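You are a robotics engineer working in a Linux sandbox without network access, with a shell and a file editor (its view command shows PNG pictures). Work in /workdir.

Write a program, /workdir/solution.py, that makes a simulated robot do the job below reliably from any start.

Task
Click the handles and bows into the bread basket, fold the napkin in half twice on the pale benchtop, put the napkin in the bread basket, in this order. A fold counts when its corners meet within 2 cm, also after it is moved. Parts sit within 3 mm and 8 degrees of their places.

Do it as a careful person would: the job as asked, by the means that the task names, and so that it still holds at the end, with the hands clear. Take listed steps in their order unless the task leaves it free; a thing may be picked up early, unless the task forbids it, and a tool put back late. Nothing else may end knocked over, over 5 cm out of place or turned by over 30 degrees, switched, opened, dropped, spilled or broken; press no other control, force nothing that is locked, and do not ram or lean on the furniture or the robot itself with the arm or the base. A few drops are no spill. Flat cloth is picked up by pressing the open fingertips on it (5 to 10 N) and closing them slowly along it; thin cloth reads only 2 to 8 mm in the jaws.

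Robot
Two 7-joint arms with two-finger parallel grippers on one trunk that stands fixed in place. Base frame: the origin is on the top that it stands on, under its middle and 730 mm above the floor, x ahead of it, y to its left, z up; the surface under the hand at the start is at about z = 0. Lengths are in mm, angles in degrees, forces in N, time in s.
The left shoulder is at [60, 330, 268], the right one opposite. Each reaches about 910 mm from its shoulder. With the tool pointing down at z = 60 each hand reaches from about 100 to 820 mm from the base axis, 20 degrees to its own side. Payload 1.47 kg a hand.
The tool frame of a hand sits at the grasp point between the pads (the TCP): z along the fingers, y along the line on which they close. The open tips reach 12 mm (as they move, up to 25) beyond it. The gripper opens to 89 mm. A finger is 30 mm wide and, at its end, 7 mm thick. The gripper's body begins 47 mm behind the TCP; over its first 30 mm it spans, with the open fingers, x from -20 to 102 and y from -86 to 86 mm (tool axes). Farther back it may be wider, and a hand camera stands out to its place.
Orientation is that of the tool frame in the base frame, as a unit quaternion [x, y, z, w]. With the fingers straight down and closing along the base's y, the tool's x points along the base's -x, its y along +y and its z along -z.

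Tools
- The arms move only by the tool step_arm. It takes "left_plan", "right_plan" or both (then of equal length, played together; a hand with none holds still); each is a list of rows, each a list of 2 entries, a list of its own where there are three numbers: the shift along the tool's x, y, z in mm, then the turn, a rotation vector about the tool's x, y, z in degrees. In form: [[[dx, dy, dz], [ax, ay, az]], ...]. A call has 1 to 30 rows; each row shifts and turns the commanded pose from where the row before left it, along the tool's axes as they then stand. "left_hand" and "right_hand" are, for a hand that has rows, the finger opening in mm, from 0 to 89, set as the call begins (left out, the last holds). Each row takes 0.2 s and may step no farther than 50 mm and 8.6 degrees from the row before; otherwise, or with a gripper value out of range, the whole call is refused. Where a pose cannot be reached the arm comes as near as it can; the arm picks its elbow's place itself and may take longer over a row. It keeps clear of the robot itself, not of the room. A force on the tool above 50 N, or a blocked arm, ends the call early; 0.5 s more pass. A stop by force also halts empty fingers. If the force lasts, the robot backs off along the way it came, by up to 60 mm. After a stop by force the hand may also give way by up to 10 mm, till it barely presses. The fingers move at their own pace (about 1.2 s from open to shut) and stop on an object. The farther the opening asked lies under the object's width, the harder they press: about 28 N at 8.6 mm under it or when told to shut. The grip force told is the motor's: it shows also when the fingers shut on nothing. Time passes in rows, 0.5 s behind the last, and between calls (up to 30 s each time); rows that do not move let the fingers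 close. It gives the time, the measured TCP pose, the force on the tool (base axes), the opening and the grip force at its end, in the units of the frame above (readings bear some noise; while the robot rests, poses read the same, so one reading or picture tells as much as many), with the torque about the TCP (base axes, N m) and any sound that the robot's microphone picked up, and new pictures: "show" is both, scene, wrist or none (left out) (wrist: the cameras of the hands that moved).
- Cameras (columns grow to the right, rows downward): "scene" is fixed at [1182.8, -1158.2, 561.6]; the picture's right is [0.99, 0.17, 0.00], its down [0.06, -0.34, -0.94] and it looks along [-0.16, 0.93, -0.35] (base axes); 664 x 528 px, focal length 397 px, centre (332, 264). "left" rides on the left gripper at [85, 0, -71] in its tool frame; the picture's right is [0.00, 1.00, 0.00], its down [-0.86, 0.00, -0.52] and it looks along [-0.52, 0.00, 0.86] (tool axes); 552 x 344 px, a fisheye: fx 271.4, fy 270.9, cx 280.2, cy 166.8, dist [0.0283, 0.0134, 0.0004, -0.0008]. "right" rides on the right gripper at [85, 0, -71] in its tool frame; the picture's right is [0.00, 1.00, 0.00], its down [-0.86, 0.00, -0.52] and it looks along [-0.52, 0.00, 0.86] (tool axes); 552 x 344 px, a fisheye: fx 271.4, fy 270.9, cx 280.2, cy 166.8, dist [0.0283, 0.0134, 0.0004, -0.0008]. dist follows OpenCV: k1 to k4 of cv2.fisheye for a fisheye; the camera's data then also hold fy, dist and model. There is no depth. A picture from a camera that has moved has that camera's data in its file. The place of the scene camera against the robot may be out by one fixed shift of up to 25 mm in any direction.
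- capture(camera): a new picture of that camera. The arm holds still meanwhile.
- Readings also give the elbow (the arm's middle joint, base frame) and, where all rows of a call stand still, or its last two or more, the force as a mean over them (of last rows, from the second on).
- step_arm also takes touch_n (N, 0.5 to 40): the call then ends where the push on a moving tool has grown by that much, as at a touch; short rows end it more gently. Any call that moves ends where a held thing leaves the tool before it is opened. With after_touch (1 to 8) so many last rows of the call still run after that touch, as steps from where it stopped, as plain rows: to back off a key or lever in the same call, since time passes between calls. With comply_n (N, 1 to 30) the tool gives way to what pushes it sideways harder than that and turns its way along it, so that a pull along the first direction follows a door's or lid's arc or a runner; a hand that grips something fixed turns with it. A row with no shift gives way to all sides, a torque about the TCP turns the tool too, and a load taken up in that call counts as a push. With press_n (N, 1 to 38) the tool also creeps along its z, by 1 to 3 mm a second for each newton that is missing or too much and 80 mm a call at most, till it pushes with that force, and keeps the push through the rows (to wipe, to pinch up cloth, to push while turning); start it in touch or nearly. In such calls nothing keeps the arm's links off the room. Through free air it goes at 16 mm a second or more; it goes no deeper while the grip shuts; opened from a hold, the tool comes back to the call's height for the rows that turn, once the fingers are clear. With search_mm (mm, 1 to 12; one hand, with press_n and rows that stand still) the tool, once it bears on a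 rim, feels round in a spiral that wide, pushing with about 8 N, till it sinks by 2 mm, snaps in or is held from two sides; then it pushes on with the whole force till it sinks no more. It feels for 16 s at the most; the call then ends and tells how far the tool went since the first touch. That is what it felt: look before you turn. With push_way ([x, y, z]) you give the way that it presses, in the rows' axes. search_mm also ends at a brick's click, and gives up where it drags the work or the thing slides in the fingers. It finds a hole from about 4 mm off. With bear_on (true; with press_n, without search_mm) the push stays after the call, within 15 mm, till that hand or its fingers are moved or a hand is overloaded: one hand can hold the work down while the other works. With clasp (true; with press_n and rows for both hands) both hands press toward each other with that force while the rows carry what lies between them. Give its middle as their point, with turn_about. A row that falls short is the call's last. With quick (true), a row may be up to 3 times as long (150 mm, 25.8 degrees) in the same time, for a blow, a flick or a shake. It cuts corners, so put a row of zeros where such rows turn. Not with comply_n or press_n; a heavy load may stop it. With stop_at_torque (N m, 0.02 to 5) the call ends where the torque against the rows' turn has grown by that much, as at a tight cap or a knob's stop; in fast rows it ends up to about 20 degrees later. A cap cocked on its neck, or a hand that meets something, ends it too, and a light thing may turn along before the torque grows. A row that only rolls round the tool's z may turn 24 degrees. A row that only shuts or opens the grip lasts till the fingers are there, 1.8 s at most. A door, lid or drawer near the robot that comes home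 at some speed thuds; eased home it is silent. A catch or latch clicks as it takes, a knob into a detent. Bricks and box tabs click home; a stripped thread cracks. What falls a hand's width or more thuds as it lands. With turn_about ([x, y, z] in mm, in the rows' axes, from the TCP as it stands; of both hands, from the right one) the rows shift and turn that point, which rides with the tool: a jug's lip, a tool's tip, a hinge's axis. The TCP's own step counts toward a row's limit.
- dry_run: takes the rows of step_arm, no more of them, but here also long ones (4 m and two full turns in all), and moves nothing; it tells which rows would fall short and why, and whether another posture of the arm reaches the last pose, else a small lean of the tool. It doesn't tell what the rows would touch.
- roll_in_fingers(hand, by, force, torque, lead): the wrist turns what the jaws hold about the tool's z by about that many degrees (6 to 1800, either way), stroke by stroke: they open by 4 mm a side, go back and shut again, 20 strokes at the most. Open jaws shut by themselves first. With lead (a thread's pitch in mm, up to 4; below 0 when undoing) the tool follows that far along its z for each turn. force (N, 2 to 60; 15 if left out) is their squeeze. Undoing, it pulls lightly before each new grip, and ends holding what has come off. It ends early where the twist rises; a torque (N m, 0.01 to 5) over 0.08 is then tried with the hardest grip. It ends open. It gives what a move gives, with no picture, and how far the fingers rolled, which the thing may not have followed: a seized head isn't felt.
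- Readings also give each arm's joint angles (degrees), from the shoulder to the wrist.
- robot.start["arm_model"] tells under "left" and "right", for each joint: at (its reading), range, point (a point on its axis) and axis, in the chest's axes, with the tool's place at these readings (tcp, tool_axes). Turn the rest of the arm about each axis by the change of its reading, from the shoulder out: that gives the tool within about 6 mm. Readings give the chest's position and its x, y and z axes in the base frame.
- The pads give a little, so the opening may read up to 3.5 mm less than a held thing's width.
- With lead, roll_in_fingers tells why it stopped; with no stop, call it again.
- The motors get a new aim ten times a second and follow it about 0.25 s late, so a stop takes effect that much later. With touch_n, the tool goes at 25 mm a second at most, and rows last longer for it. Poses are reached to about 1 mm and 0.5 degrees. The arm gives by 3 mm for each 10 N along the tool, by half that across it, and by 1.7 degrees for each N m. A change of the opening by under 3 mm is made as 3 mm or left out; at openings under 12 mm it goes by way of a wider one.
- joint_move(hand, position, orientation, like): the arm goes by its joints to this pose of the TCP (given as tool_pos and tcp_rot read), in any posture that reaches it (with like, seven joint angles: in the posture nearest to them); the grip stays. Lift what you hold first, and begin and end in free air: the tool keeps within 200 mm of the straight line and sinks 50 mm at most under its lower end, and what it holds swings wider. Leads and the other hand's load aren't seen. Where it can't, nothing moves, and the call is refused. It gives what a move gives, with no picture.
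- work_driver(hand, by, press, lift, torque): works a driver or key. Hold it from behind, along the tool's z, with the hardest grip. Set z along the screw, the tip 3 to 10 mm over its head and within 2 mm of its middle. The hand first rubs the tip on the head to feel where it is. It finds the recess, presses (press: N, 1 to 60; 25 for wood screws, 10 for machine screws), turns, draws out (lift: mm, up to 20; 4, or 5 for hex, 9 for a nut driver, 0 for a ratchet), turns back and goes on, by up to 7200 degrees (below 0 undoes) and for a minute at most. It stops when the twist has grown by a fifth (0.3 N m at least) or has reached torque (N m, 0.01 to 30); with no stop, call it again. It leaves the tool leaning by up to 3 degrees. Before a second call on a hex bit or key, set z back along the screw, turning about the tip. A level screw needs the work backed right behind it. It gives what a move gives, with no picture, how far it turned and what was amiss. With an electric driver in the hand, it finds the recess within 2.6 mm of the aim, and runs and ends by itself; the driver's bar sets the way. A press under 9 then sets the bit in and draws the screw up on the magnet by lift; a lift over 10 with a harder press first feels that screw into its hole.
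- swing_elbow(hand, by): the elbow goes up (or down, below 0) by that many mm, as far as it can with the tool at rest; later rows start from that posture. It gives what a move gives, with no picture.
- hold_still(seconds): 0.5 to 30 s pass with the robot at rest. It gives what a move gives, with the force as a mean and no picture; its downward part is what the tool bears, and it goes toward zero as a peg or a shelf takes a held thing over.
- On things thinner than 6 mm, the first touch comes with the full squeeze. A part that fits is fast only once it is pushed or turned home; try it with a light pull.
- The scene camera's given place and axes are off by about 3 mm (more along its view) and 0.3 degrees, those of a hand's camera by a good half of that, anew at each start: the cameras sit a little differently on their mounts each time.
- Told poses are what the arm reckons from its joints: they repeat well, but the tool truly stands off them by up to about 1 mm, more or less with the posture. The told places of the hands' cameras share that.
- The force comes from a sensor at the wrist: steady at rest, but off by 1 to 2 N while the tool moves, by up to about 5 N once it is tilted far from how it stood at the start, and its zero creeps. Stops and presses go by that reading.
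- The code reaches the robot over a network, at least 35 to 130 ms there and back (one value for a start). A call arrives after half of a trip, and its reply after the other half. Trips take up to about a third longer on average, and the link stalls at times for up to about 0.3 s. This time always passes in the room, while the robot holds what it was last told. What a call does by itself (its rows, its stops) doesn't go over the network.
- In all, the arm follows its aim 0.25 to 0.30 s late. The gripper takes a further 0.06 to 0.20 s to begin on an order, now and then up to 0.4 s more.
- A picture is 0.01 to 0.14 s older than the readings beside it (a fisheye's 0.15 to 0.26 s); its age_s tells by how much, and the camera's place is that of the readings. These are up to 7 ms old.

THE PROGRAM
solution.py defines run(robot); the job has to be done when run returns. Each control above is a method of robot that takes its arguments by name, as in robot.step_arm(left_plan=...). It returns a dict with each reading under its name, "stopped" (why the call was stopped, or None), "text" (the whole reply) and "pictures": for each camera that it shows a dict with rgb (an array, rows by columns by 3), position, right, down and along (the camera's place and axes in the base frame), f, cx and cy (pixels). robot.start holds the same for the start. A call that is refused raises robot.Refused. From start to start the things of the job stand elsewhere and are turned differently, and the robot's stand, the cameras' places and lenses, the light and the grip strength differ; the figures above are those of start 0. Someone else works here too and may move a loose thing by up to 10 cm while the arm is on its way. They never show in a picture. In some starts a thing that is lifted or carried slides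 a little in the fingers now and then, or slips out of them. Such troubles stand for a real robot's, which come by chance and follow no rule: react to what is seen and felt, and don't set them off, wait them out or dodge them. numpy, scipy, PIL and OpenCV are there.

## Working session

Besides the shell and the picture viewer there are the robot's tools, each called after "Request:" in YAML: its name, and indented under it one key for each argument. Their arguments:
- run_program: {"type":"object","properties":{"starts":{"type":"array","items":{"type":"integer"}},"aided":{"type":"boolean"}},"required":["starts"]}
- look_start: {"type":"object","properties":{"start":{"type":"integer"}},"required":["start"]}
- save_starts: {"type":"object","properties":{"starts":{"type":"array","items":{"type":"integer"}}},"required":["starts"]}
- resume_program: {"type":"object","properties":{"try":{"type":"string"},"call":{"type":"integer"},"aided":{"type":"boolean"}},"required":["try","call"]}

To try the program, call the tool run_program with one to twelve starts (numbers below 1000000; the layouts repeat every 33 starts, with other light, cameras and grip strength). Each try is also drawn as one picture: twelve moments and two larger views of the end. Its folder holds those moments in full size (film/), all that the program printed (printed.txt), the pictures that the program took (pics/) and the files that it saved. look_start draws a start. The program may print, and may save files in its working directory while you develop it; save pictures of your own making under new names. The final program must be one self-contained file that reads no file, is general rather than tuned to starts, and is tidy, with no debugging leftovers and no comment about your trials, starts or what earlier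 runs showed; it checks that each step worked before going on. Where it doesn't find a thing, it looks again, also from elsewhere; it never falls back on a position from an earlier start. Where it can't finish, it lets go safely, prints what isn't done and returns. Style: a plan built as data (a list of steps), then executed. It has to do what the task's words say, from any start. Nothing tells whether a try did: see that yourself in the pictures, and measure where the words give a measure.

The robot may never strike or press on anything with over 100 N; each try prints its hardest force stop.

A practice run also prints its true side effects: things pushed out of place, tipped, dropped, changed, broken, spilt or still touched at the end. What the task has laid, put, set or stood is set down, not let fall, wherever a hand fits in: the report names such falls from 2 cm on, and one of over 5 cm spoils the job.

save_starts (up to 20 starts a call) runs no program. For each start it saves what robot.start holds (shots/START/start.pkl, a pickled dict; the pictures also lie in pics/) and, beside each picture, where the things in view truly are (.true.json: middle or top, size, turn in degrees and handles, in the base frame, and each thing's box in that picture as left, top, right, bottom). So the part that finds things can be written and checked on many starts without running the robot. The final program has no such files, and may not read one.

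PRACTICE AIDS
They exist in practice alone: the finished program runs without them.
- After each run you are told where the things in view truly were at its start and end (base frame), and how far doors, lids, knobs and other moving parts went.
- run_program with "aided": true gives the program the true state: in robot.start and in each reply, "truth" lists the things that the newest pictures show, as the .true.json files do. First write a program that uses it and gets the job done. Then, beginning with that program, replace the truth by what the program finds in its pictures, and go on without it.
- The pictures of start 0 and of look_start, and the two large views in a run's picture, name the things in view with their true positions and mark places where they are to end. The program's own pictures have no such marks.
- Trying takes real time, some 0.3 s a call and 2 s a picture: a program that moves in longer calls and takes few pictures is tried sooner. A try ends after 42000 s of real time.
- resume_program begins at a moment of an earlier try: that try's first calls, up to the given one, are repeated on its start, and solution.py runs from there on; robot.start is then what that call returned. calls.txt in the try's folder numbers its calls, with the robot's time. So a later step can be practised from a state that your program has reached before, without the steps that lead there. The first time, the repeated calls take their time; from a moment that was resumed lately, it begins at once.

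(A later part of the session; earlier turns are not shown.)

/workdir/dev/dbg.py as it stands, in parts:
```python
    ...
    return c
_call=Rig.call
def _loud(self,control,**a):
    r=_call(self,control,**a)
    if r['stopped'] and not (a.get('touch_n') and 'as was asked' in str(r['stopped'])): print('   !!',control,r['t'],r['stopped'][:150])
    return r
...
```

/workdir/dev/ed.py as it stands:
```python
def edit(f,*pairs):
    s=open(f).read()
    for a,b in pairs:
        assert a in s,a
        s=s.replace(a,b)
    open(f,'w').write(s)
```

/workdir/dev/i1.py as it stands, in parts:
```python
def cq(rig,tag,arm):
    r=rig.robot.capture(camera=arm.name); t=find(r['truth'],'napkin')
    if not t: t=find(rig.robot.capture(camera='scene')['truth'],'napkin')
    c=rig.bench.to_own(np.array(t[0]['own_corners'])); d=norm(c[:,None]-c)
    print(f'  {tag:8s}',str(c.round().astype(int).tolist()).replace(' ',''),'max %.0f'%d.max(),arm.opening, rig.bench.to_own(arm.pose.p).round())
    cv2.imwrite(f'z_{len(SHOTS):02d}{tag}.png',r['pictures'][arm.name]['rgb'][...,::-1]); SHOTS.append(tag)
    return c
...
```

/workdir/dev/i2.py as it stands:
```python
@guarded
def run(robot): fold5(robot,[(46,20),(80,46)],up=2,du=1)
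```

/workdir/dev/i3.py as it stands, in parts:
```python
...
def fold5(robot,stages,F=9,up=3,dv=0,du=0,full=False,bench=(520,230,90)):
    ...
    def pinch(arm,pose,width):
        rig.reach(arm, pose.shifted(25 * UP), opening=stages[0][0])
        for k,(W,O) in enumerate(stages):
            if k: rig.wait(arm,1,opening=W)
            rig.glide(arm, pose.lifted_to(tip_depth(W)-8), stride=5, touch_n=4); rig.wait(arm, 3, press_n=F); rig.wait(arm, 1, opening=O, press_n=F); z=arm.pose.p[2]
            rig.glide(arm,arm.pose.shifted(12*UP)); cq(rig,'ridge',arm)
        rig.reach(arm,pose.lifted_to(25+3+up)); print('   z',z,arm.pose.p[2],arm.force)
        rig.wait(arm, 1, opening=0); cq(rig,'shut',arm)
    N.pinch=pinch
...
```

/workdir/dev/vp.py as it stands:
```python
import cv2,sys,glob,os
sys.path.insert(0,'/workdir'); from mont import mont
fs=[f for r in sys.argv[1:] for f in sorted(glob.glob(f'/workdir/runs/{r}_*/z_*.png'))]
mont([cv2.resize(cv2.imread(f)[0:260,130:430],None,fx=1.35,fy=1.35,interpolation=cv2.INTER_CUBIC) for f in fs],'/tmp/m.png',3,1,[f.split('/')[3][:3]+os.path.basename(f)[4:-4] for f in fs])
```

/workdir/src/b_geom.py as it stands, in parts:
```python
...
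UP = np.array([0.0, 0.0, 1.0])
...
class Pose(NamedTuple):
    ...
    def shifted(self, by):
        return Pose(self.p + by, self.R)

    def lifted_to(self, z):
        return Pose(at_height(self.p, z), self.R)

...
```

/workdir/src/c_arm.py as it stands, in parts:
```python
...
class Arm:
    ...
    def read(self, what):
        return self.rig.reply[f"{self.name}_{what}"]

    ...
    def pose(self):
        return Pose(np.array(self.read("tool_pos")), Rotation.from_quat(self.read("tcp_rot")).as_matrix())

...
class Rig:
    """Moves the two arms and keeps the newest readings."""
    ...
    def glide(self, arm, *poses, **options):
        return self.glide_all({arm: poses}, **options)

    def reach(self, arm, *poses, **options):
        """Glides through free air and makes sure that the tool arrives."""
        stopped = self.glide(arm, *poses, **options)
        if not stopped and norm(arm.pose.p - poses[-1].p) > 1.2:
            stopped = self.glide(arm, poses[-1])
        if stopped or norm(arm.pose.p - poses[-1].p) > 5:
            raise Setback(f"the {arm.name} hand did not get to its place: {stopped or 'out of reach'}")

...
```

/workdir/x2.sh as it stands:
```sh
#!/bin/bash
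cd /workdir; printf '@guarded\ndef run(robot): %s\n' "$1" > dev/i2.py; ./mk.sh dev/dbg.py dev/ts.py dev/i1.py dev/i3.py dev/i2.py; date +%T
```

Request:
resume_program:
  try: "057_start17"
  call: 115
  aided: true

```text
start 17: the program ran to its end; ended at 236 s after 22 calls; force stops 0; side effects: bb cloth is still touched; picture: runs/077_start17/film.png
truly, at the start (base frame, mm): rope handle middle [399.0, -200.0, 44.0], turned 99.0 degrees; rope handle middle [392.0, -151.0, 44.0], turned 99.0 degrees; twine bow middle [305.0, 10.0, 19.0], turned 176.0 degrees; twine bow middle [409.0, -37.0, 25.0], turned 99.0 degrees; twine bow middle [418.0, 35.0, 19.0], turned 180.0 degrees; napkin middle [253.0, 190.0, 14.0], its own corners [[396.0, 155.0, 1.0], [322.0, 159.0, 1.0], [102.0, 259.0, 1.0], [259.0, 126.0, 1.0]], 31% lying open; pale benchtop top [120.0, 230.0, 0.0], turned 90.0 degrees; bread basket top [305.0, 540.0, 5.0], turned 90.0 degrees; bread basket middle [305.0, 540.0, 23.0], turned 90.0 degrees; handle board middle [382.0, -92.0, 11.0], turned 99.0 degrees
truly, at the end (base frame, mm): rope handle middle [399.0, -200.0, 44.0], turned 99.0 degrees; rope handle middle [392.0, -151.0, 44.0], turned 99.0 degrees; twine bow middle [305.0, 10.0, 19.0], turned 176.0 degrees; twine bow middle [409.0, -37.0, 25.0], turned 99.0 degrees; twine bow middle [418.0, 35.0, 19.0], turned 180.0 degrees; napkin middle [393.0, 240.0, 95.0], its own corners [[463.0, 206.0, 51.0], [472.0, 268.0, 48.0], [398.0, 296.0, 1.0], [382.0, 195.0, 1.0]], 13% lying open; pale benchtop top [120.0, 230.0, 0.0], turned 90.0 degrees; bread basket top [305.0, 540.0, 5.0], turned 90.0 degrees; bread basket middle [305.0, 540.0, 23.0], turned 90.0 degrees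; handle board middle [382.0, -92.0, 11.0], turned 99.0 degrees; dyed twine ball middle [-105.0, 795.0, 31.0], turned -50.0 degrees
   !! step_arm 221.6 stopped in row 2 (right hand): the held thing left the tool; the commanded pose is now the measured one
  ridge    [[-139,39,3],[157,52,2],[156,53,1],[-133,43,2]] max 296 20.1 [  7. 122.  31.]
   !! step_arm 229.4 stopped in row 2 (right hand): the held thing left the tool; the commanded pose is now the measured one
  ridge    [[-122,41,4],[145,52,2],[144,53,1],[-116,45,2]] max 267 44.4 [  7. 122.  28.]
   z 24.9 30.0 [-0.2 -0.3  0.2]
  shut     [[-120,42,7],[145,51,2],[145,52,1],[-115,45,5]] max 265 9.6 [  8. 122.  30.]
  lifted   [[-24,57,51],[37,48,48],[66,122,1],[-35,138,1]] max 124 9.6 [  7. 123. 200.]
```

```bash
cd /workdir && python3 dev/vp.py 077
```

```text
(no output)
```

View /tmp/m.png

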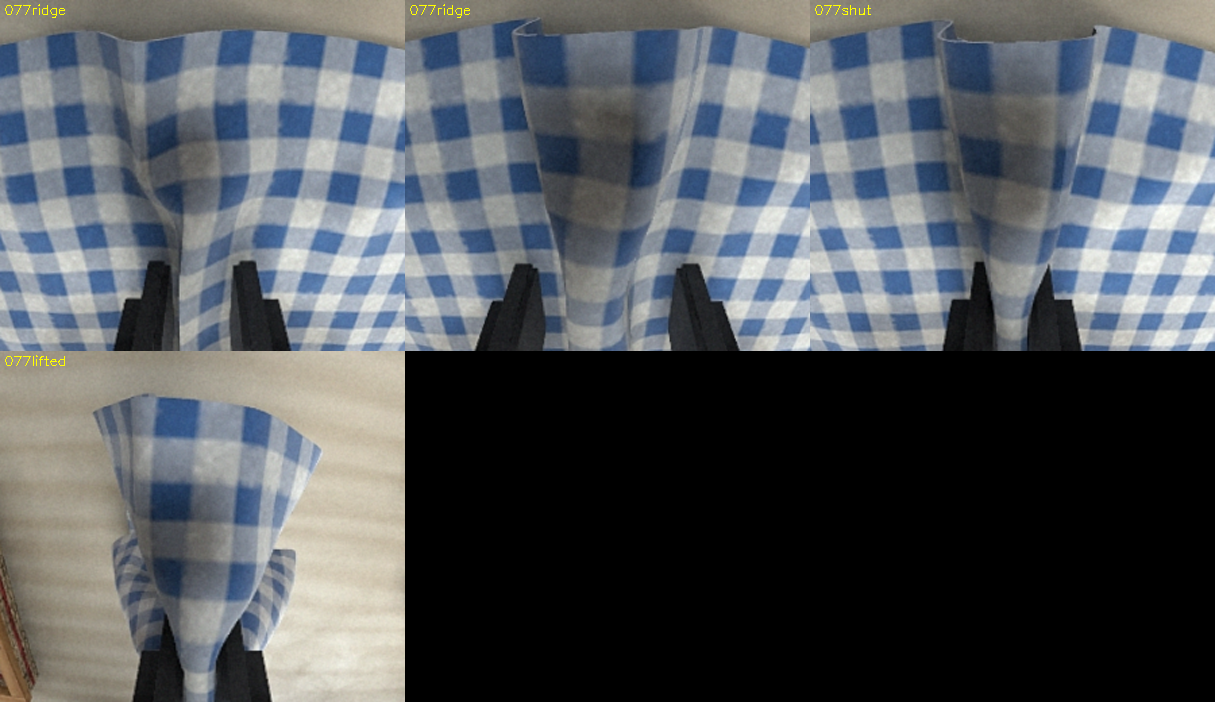

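```bash
cd /workdir; python3 - <<'E'
exec(open('dev/ed.py').read())
edit('dev/i3.py',("            rig.glide(arm,arm.pose.shifted(12*UP)); cq(rig,'ridge',arm)","            hi=pose.lifted_to(25+3+up)\n            if rig.glide(arm,hi): rig.glide(arm,hi)\n            cq(rig,'ridge',arm)"),("        rig.reach(arm,pose.lifted_to(25+3+up)); print('   z',z,arm.pose.p[2],arm.force)\n",""))
edit('dev/dbg.py',("'as was asked' in str(r['stopped'])):","'as was asked' in str(r['stopped'])) and not (QUIET and 'left the tool' in r['stopped']):"),("_call=Rig.call","_call=Rig.call; QUIET=False"))
E
./x2.sh "globals().update(QUIET=True); fold5(robot,[(38,13),(38,13)],F=10,up=1,du=1)"
```

```text
00:17:31
```

Request:
resume_program:
  try: "057_start17"
  call: 115
  aided: true

```text
start 17: the program ran to its end; ended at 237 s after 21 calls; force stops 0; side effects: bb cloth is still touched; picture: runs/078_start17/film.png
truly, at the start (base frame, mm): rope handle middle [399.0, -200.0, 44.0], turned 99.0 degrees; rope handle middle [392.0, -151.0, 44.0], turned 99.0 degrees; twine bow middle [305.0, 10.0, 19.0], turned 176.0 degrees; twine bow middle [409.0, -37.0, 25.0], turned 99.0 degrees; twine bow middle [418.0, 35.0, 19.0], turned 180.0 degrees; napkin middle [253.0, 190.0, 14.0], its own corners [[396.0, 155.0, 1.0], [322.0, 159.0, 1.0], [102.0, 259.0, 1.0], [259.0, 126.0, 1.0]], 31% lying open; pale benchtop top [120.0, 230.0, 0.0], turned 90.0 degrees; bread basket top [305.0, 540.0, 5.0], turned 90.0 degrees; bread basket middle [305.0, 540.0, 23.0], turned 90.0 degrees; handle board middle [382.0, -92.0, 11.0], turned 99.0 degrees
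truly, at the end (base frame, mm): rope handle middle [399.0, -200.0, 44.0], turned 99.0 degrees; rope handle middle [392.0, -151.0, 44.0], turned 99.0 degrees; twine bow middle [305.0, 10.0, 19.0], turned 176.0 degrees; twine bow middle [409.0, -37.0, 25.0], turned 99.0 degrees; twine bow middle [418.0, 35.0, 19.0], turned 180.0 degrees; napkin middle [398.0, 235.0, 109.0], its own corners [[483.0, 222.0, 43.0], [448.0, 252.0, 27.0], [441.0, 249.0, 17.0], [470.0, 230.0, 40.0]], 7% lying open; pale benchtop top [120.0, 230.0, 0.0], turned 90.0 degrees; bread basket top [305.0, 540.0, 5.0], turned 90.0 degrees; bread basket middle [305.0, 540.0, 23.0], turned 90.0 degrees; handle board middle [382.0, -92.0, 11.0], turned 99.0 degrees; dyed twine ball middle [-105.0, 795.0, 31.0], turned -50.0 degrees
  ridge    [[-134,37,3],[152,55,2],[153,56,1],[-130,42,2]] max 288 11.1 [  7. 122.  27.]
  ridge    [[-130,35,4],[156,59,2],[156,61,1],[-125,40,3]] max 287 12.9 [  7. 122.  27.]
  shut     [[-124,35,6],[151,74,4],[155,73,1],[-119,39,3]] max 282 2.7 [  7. 123.  27.]
  lifted   [[-10,38,43],[22,72,27],[19,79,17],[-2,50,40]] max 57 2.7 [  6. 122. 196.]
```

```bash
cd /workdir && ./x2.sh "globals().update(QUIET=True); fold5(robot,[(38,13),(38,13)],F=10,up=1,du=-3,dv=-12)"
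```

```text
00:21:11
```

Request:
resume_program:
  try: "057_start17"
  call: 115
  aided: true

```text
start 17: the program ran to its end; ended at 233 s after 21 calls; force stops 0; side effects: bb cloth is still touched; picture: runs/079_start17/film.png
truly, at the start (base frame, mm): rope handle middle [399.0, -200.0, 44.0], turned 99.0 degrees; rope handle middle [392.0, -151.0, 44.0], turned 99.0 degrees; twine bow middle [305.0, 10.0, 19.0], turned 176.0 degrees; twine bow middle [409.0, -37.0, 25.0], turned 99.0 degrees; twine bow middle [418.0, 35.0, 19.0], turned 180.0 degrees; napkin middle [253.0, 190.0, 14.0], its own corners [[396.0, 155.0, 1.0], [322.0, 159.0, 1.0], [102.0, 259.0, 1.0], [259.0, 126.0, 1.0]], 31% lying open; pale benchtop top [120.0, 230.0, 0.0], turned 90.0 degrees; bread basket top [305.0, 540.0, 5.0], turned 90.0 degrees; bread basket middle [305.0, 540.0, 23.0], turned 90.0 degrees; handle board middle [382.0, -92.0, 11.0], turned 99.0 degrees
truly, at the end (base frame, mm): rope handle middle [399.0, -200.0, 44.0], turned 99.0 degrees; rope handle middle [392.0, -151.0, 44.0], turned 99.0 degrees; twine bow middle [305.0, 10.0, 19.0], turned 176.0 degrees; twine bow middle [409.0, -37.0, 25.0], turned 99.0 degrees; twine bow middle [418.0, 35.0, 19.0], turned 180.0 degrees; napkin middle [410.0, 239.0, 69.0], its own corners [[478.0, 220.0, 35.0], [465.0, 240.0, 21.0], [428.0, 366.0, 4.0], [411.0, 120.0, 6.0]], 22% lying open; pale benchtop top [120.0, 230.0, 0.0], turned 90.0 degrees; bread basket top [305.0, 540.0, 5.0], turned 90.0 degrees; bread basket middle [305.0, 540.0, 23.0], turned 90.0 degrees; handle board middle [382.0, -92.0, 11.0], turned 99.0 degrees; dyed twine ball middle [-105.0, 795.0, 31.0], turned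 -50.0 degrees
  ridge    [[-137,36,5],[149,48,4],[156,52,1],[-132,41,3]] max 293 9.6 [  4. 110.  27.]
  ridge    [[-129,34,4],[146,47,4],[154,52,1],[-124,38,3]] max 284 12.3 [  3. 110.  27.]
  shut     [[-129,34,4],[145,47,4],[153,52,1],[-124,38,3]] max 283 10.5 [  3. 110.  27.]
  lifted   [[-10,43,35],[10,55,21],[136,92,4],[-110,109,6]] max 247 10.5 [  3. 111. 194.]
```

```bash
cd /workdir && sed -i "s/'\/tmp\/m.png',3,1/'\/tmp\/m.png',4,1/; s/fx=1.35,fy=1.35/fx=1,fy=1/" dev/vp.py && python3 dev/vp.py 078 079
```

```text
(no output)
```

View /tmp/m.png

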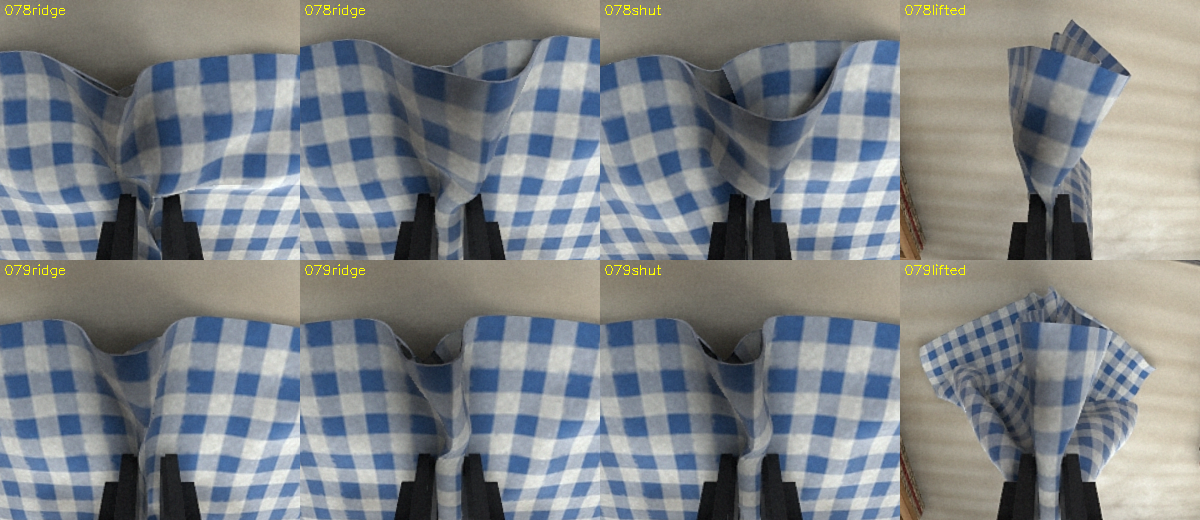

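```bash
cd /workdir && ./x2.sh "fold2(robot,38,12,du=1,full=False)"
```

```text
00:27:43
```

Request:
resume_program:
  try: "057_start17"
  call: 115
  aided: true

```text
start 17: the program ran to its end; ended at 226 s after 13 calls; force stops 0; side effects: bb cloth is still touched; picture: runs/080_start17/film.png
truly, at the start (base frame, mm): rope handle middle [399.0, -200.0, 44.0], turned 99.0 degrees; rope handle middle [392.0, -151.0, 44.0], turned 99.0 degrees; twine bow middle [305.0, 10.0, 19.0], turned 176.0 degrees; twine bow middle [409.0, -37.0, 25.0], turned 99.0 degrees; twine bow middle [418.0, 35.0, 19.0], turned 180.0 degrees; napkin middle [253.0, 190.0, 14.0], its own corners [[396.0, 155.0, 1.0], [322.0, 159.0, 1.0], [102.0, 259.0, 1.0], [259.0, 126.0, 1.0]], 31% lying open; pale benchtop top [120.0, 230.0, 0.0], turned 90.0 degrees; bread basket top [305.0, 540.0, 5.0], turned 90.0 degrees; bread basket middle [305.0, 540.0, 23.0], turned 90.0 degrees; handle board middle [382.0, -92.0, 11.0], turned 99.0 degrees
truly, at the end (base frame, mm): rope handle middle [399.0, -200.0, 44.0], turned 99.0 degrees; rope handle middle [392.0, -151.0, 44.0], turned 99.0 degrees; twine bow middle [305.0, 10.0, 19.0], turned 176.0 degrees; twine bow middle [409.0, -37.0, 25.0], turned 99.0 degrees; twine bow middle [418.0, 35.0, 19.0], turned 180.0 degrees; napkin middle [396.0, 238.0, 78.0], its own corners [[475.0, 223.0, 24.0], [453.0, 264.0, 25.0], [410.0, 315.0, 4.0], [409.0, 165.0, 6.0]], 15% lying open; pale benchtop top [120.0, 230.0, 0.0], turned 90.0 degrees; bread basket top [305.0, 540.0, 5.0], turned 90.0 degrees; bread basket middle [305.0, 540.0, 23.0], turned 90.0 degrees; handle board middle [382.0, -92.0, 11.0], turned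 99.0 degrees; dyed twine ball middle [-105.0, 795.0, 31.0], turned -50.0 degrees
  pinched  [[-135,39,2],[153,53,2],[153,54,1],[-129,43,1]] max 288 2.1 [  8. 121.  27.]
  lifted   [[-6,45,24],[35,67,25],[85,110,4],[-65,111,6]] max 150 2.1 [  8. 122. 198.]
```

```bash
cd /workdir && ./x2.sh "fold2(robot,56,8,du=1,dv=38,full=True)"
```

```text
00:29:43
```

Request:
resume_program:
  try: "057_start17"
  call: 115
  aided: true

```text
start 17: the program ran to its end; ended at 244 s after 21 calls; force stops 0; side effects: none; picture: runs/081_start17/film.png
truly, at the start (base frame, mm): rope handle middle [399.0, -200.0, 44.0], turned 99.0 degrees; rope handle middle [392.0, -151.0, 44.0], turned 99.0 degrees; twine bow middle [305.0, 10.0, 19.0], turned 176.0 degrees; twine bow middle [409.0, -37.0, 25.0], turned 99.0 degrees; twine bow middle [418.0, 35.0, 19.0], turned 180.0 degrees; napkin middle [253.0, 190.0, 14.0], its own corners [[396.0, 155.0, 1.0], [322.0, 159.0, 1.0], [102.0, 259.0, 1.0], [259.0, 126.0, 1.0]], 31% lying open; pale benchtop top [120.0, 230.0, 0.0], turned 90.0 degrees; bread basket top [305.0, 540.0, 5.0], turned 90.0 degrees; bread basket middle [305.0, 540.0, 23.0], turned 90.0 degrees; handle board middle [382.0, -92.0, 11.0], turned 99.0 degrees
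truly, at the end (base frame, mm): rope handle middle [399.0, -200.0, 44.0], turned 99.0 degrees; rope handle middle [392.0, -151.0, 44.0], turned 99.0 degrees; twine bow middle [305.0, 10.0, 19.0], turned 176.0 degrees; twine bow middle [409.0, -37.0, 25.0], turned 99.0 degrees; twine bow middle [418.0, 35.0, 19.0], turned 180.0 degrees; napkin middle [406.0, 277.0, 9.0], its own corners [[498.0, 340.0, 1.0], [433.0, 339.0, 2.0], [515.0, 288.0, 4.0], [491.0, 339.0, 1.0]], 25% lying open; pale benchtop top [120.0, 230.0, 0.0], turned 90.0 degrees; bread basket top [305.0, 540.0, 5.0], turned 90.0 degrees; bread basket middle [305.0, 540.0, 23.0], turned 90.0 degrees; handle board middle [382.0, -92.0, 11.0], turned 99.0 degrees; dyed twine ball middle [-105.0, 795.0, 31.0], turned -50.0 degrees
  pinched  [[-141,62,4],[151,67,3],[152,66,1],[-135,66,2]] max 293 2.7 [  7. 160.  29.]
  lifted   [[-16,89,18],[39,103,25],[2,116,1],[2,86,22]] max 57 2.7 [  7. 160. 201.]
  edge     [[106,-38,-50],[91,7,2],[72,-34,-69],[92,-17,-42]] max 84 2.7 [ 30. -12. 130.]
  laid     [[109,24,1],[109,88,3],[58,6,4],[108,30,1]] max 97 2.7 [ 29. 180.  36.]
  free     [[110,22,1],[109,87,2],[58,5,4],[109,29,1]] max 97 33.9 [ 30. 180. 106.]
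```

```bash
cd /workdir && ./x2.sh "fold2(robot,56,8,du=1,dv=-45,full=True)"
```

```text
00:34:17
```

Request:
resume_program:
  try: "057_start17"
  call: 115
  aided: true

```text
start 17: the program ran to its end; ended at 244 s after 21 calls; force stops 0; side effects: none; picture: runs/082_start17/film.png
truly, at the start (base frame, mm): rope handle middle [399.0, -200.0, 44.0], turned 99.0 degrees; rope handle middle [392.0, -151.0, 44.0], turned 99.0 degrees; twine bow middle [305.0, 10.0, 19.0], turned 176.0 degrees; twine bow middle [409.0, -37.0, 25.0], turned 99.0 degrees; twine bow middle [418.0, 35.0, 19.0], turned 180.0 degrees; napkin middle [253.0, 190.0, 14.0], its own corners [[396.0, 155.0, 1.0], [322.0, 159.0, 1.0], [102.0, 259.0, 1.0], [259.0, 126.0, 1.0]], 31% lying open; pale benchtop top [120.0, 230.0, 0.0], turned 90.0 degrees; bread basket top [305.0, 540.0, 5.0], turned 90.0 degrees; bread basket middle [305.0, 540.0, 23.0], turned 90.0 degrees; handle board middle [382.0, -92.0, 11.0], turned 99.0 degrees
truly, at the end (base frame, mm): rope handle middle [399.0, -200.0, 44.0], turned 99.0 degrees; rope handle middle [392.0, -151.0, 44.0], turned 99.0 degrees; twine bow middle [305.0, 10.0, 19.0], turned 176.0 degrees; twine bow middle [409.0, -37.0, 25.0], turned 99.0 degrees; twine bow middle [418.0, 35.0, 19.0], turned 180.0 degrees; napkin middle [407.0, 237.0, 7.0], its own corners [[466.0, 315.0, 8.0], [462.0, 282.0, 1.0], [482.0, 322.0, 5.0], [466.0, 311.0, 6.0]], 26% lying open; pale benchtop top [120.0, 230.0, 0.0], turned 90.0 degrees; bread basket top [305.0, 540.0, 5.0], turned 90.0 degrees; bread basket middle [305.0, 540.0, 23.0], turned 90.0 degrees; handle board middle [382.0, -92.0, 11.0], turned 99.0 degrees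; dyed twine ball middle [-105.0, 795.0, 31.0], turned -50.0 degrees
  pinched  [[-123,30,4],[125,36,2],[144,43,1],[-119,35,2]] max 267 4.5 [ 7. 76. 28.]
  lifted   [[-28,31,53],[31,51,50],[26,26,25],[0,27,48]] max 62 4.5 [  8.  77. 200.]
  edge     [[80,-37,-14],[55,-17,-21],[78,-10,-44],[78,-28,-20]] max 40 3.9 [ 30. -12. 129.]
  laid     [[85,56,7],[52,59,1],[92,38,5],[82,56,5]] max 45 4.5 [ 30. 180.  36.]
  free     [[85,54,8],[52,58,1],[92,38,5],[81,54,6]] max 45 34.5 [ 29. 180. 106.]
```

```bash
cd /workdir && python3 dev/vp.py 080 081 082
```

```text
(no output)
```

View /tmp/m.png

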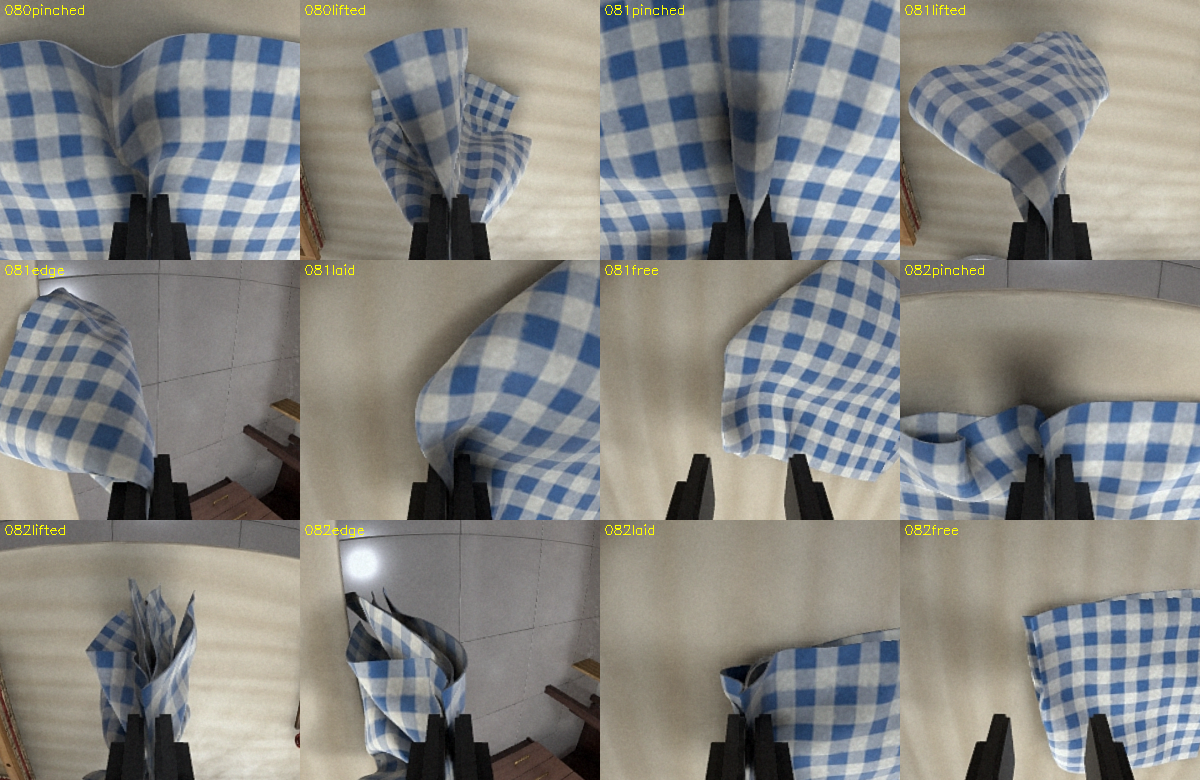

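```bash
cd /workdir; wc -l src/*.py; cat src/a_head.py src/b_geom.py; cat mk.sh
```

```text
   13 src/a_head.py
   98 src/b_geom.py
  336 src/c_arm.py
   97 src/d_view.py
  129 src/e_napsee.py
  369 src/m_napkin.py
   42 src/x_steps.py
 1084 total
"""Clicks the handles and bows into the bread basket, folds the napkin twice and lays it in.

Lengths are in mm, angles in degrees, forces in N; places are in the robot's base frame.
"""
import contextlib
import itertools
from typing import Callable, NamedTuple

import cv2
import numpy as np
from scipy import ndimage, optimize
from scipy.spatial.transform import Rotation

# ---------------------------------------------------------------- geometry

UP = np.array([0.0, 0.0, 1.0])


class Setback(Exception):
    """A try at a step went wrong; the step may be tried again."""


def unit(v):
    v = np.asarray(v, float)
    return v / (np.linalg.norm(v, axis=-1, keepdims=True) + 1e-12)


def norm(v):
    return np.linalg.norm(v, axis=-1)


def way(yaw):
    """The level unit vector of a heading."""
    return np.array([np.cos(np.radians(yaw)), np.sin(np.radians(yaw)), 0.0])


def heading(v):
    return float(np.degrees(np.arctan2(v[1], v[0])))


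def wrap(angle, period=360.0):
    return (angle + period / 2) % period - period / 2


def at_height(p, z):
    return np.array([p[0], p[1], z], float)


def apart(a, b):
    """The level distance between points."""
    return norm(np.asarray(a)[..., :2] - np.asarray(b)[..., :2])


def turn(vector):
    """The matrix of a rotation vector in degrees."""
    return cv2.Rodrigues(np.radians(np.asarray(vector, float)))[0]


def turn_of(matrix):
    return Rotation.from_matrix(matrix).as_rotvec(degrees=True)


def pointing(yaw, lean=0.0):
    """Tool axes with the fingers down, the camera looking toward yaw and the tips leaning that way."""
    return turn([0, 0, yaw]) @ turn([0, 180 - lean, 0])


class Pose(NamedTuple):
    p: np.ndarray
    R: np.ndarray

    def shifted(self, by):
        return Pose(self.p + by, self.R)

    def lifted_to(self, z):
        return Pose(at_height(self.p, z), self.R)

    def to_base(self, points):
        return self.p + np.asarray(points, float) @ self.R.T

    def to_own(self, points):
        return (np.asarray(points, float) - self.p) @ self.R

    def carrying(self, other):
        """The pose, in the base frame, of what has the pose other in this frame."""
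        return Pose(self.to_base(other.p), self.R @ other.R)

    def inverse(self):
        return Pose(-self.p @ self.R, self.R.T)


def level(p, yaw):
    return Pose(np.asarray(p, float), turn([0, 0, yaw]))


def cheapest(options):
    """Options, given with their costs, in the order of these; without those of endless cost."""
    return sorted((option for option in options if np.isfinite(option[0])), key=lambda option: option[0])


def best_first(rough, refine):
    """Yields what refine makes of rough options, cheapest first, refining no more than is needed for that."""
    rough, ready = cheapest(rough), []
    while rough or ready:
        if rough and (not ready or rough[0][0] + 2 < ready[0][0]):
            cost, option = rough.pop(0)
            ready = cheapest(ready + [(cost + more, refined) for more, refined in refine(option)])
        else:
            yield ready.pop(0)[1]


#!/bin/bash
cd /workdir; cat src/[a-y]_*.py "$@" > solution.py; python3 -m py_compile solution.py
```

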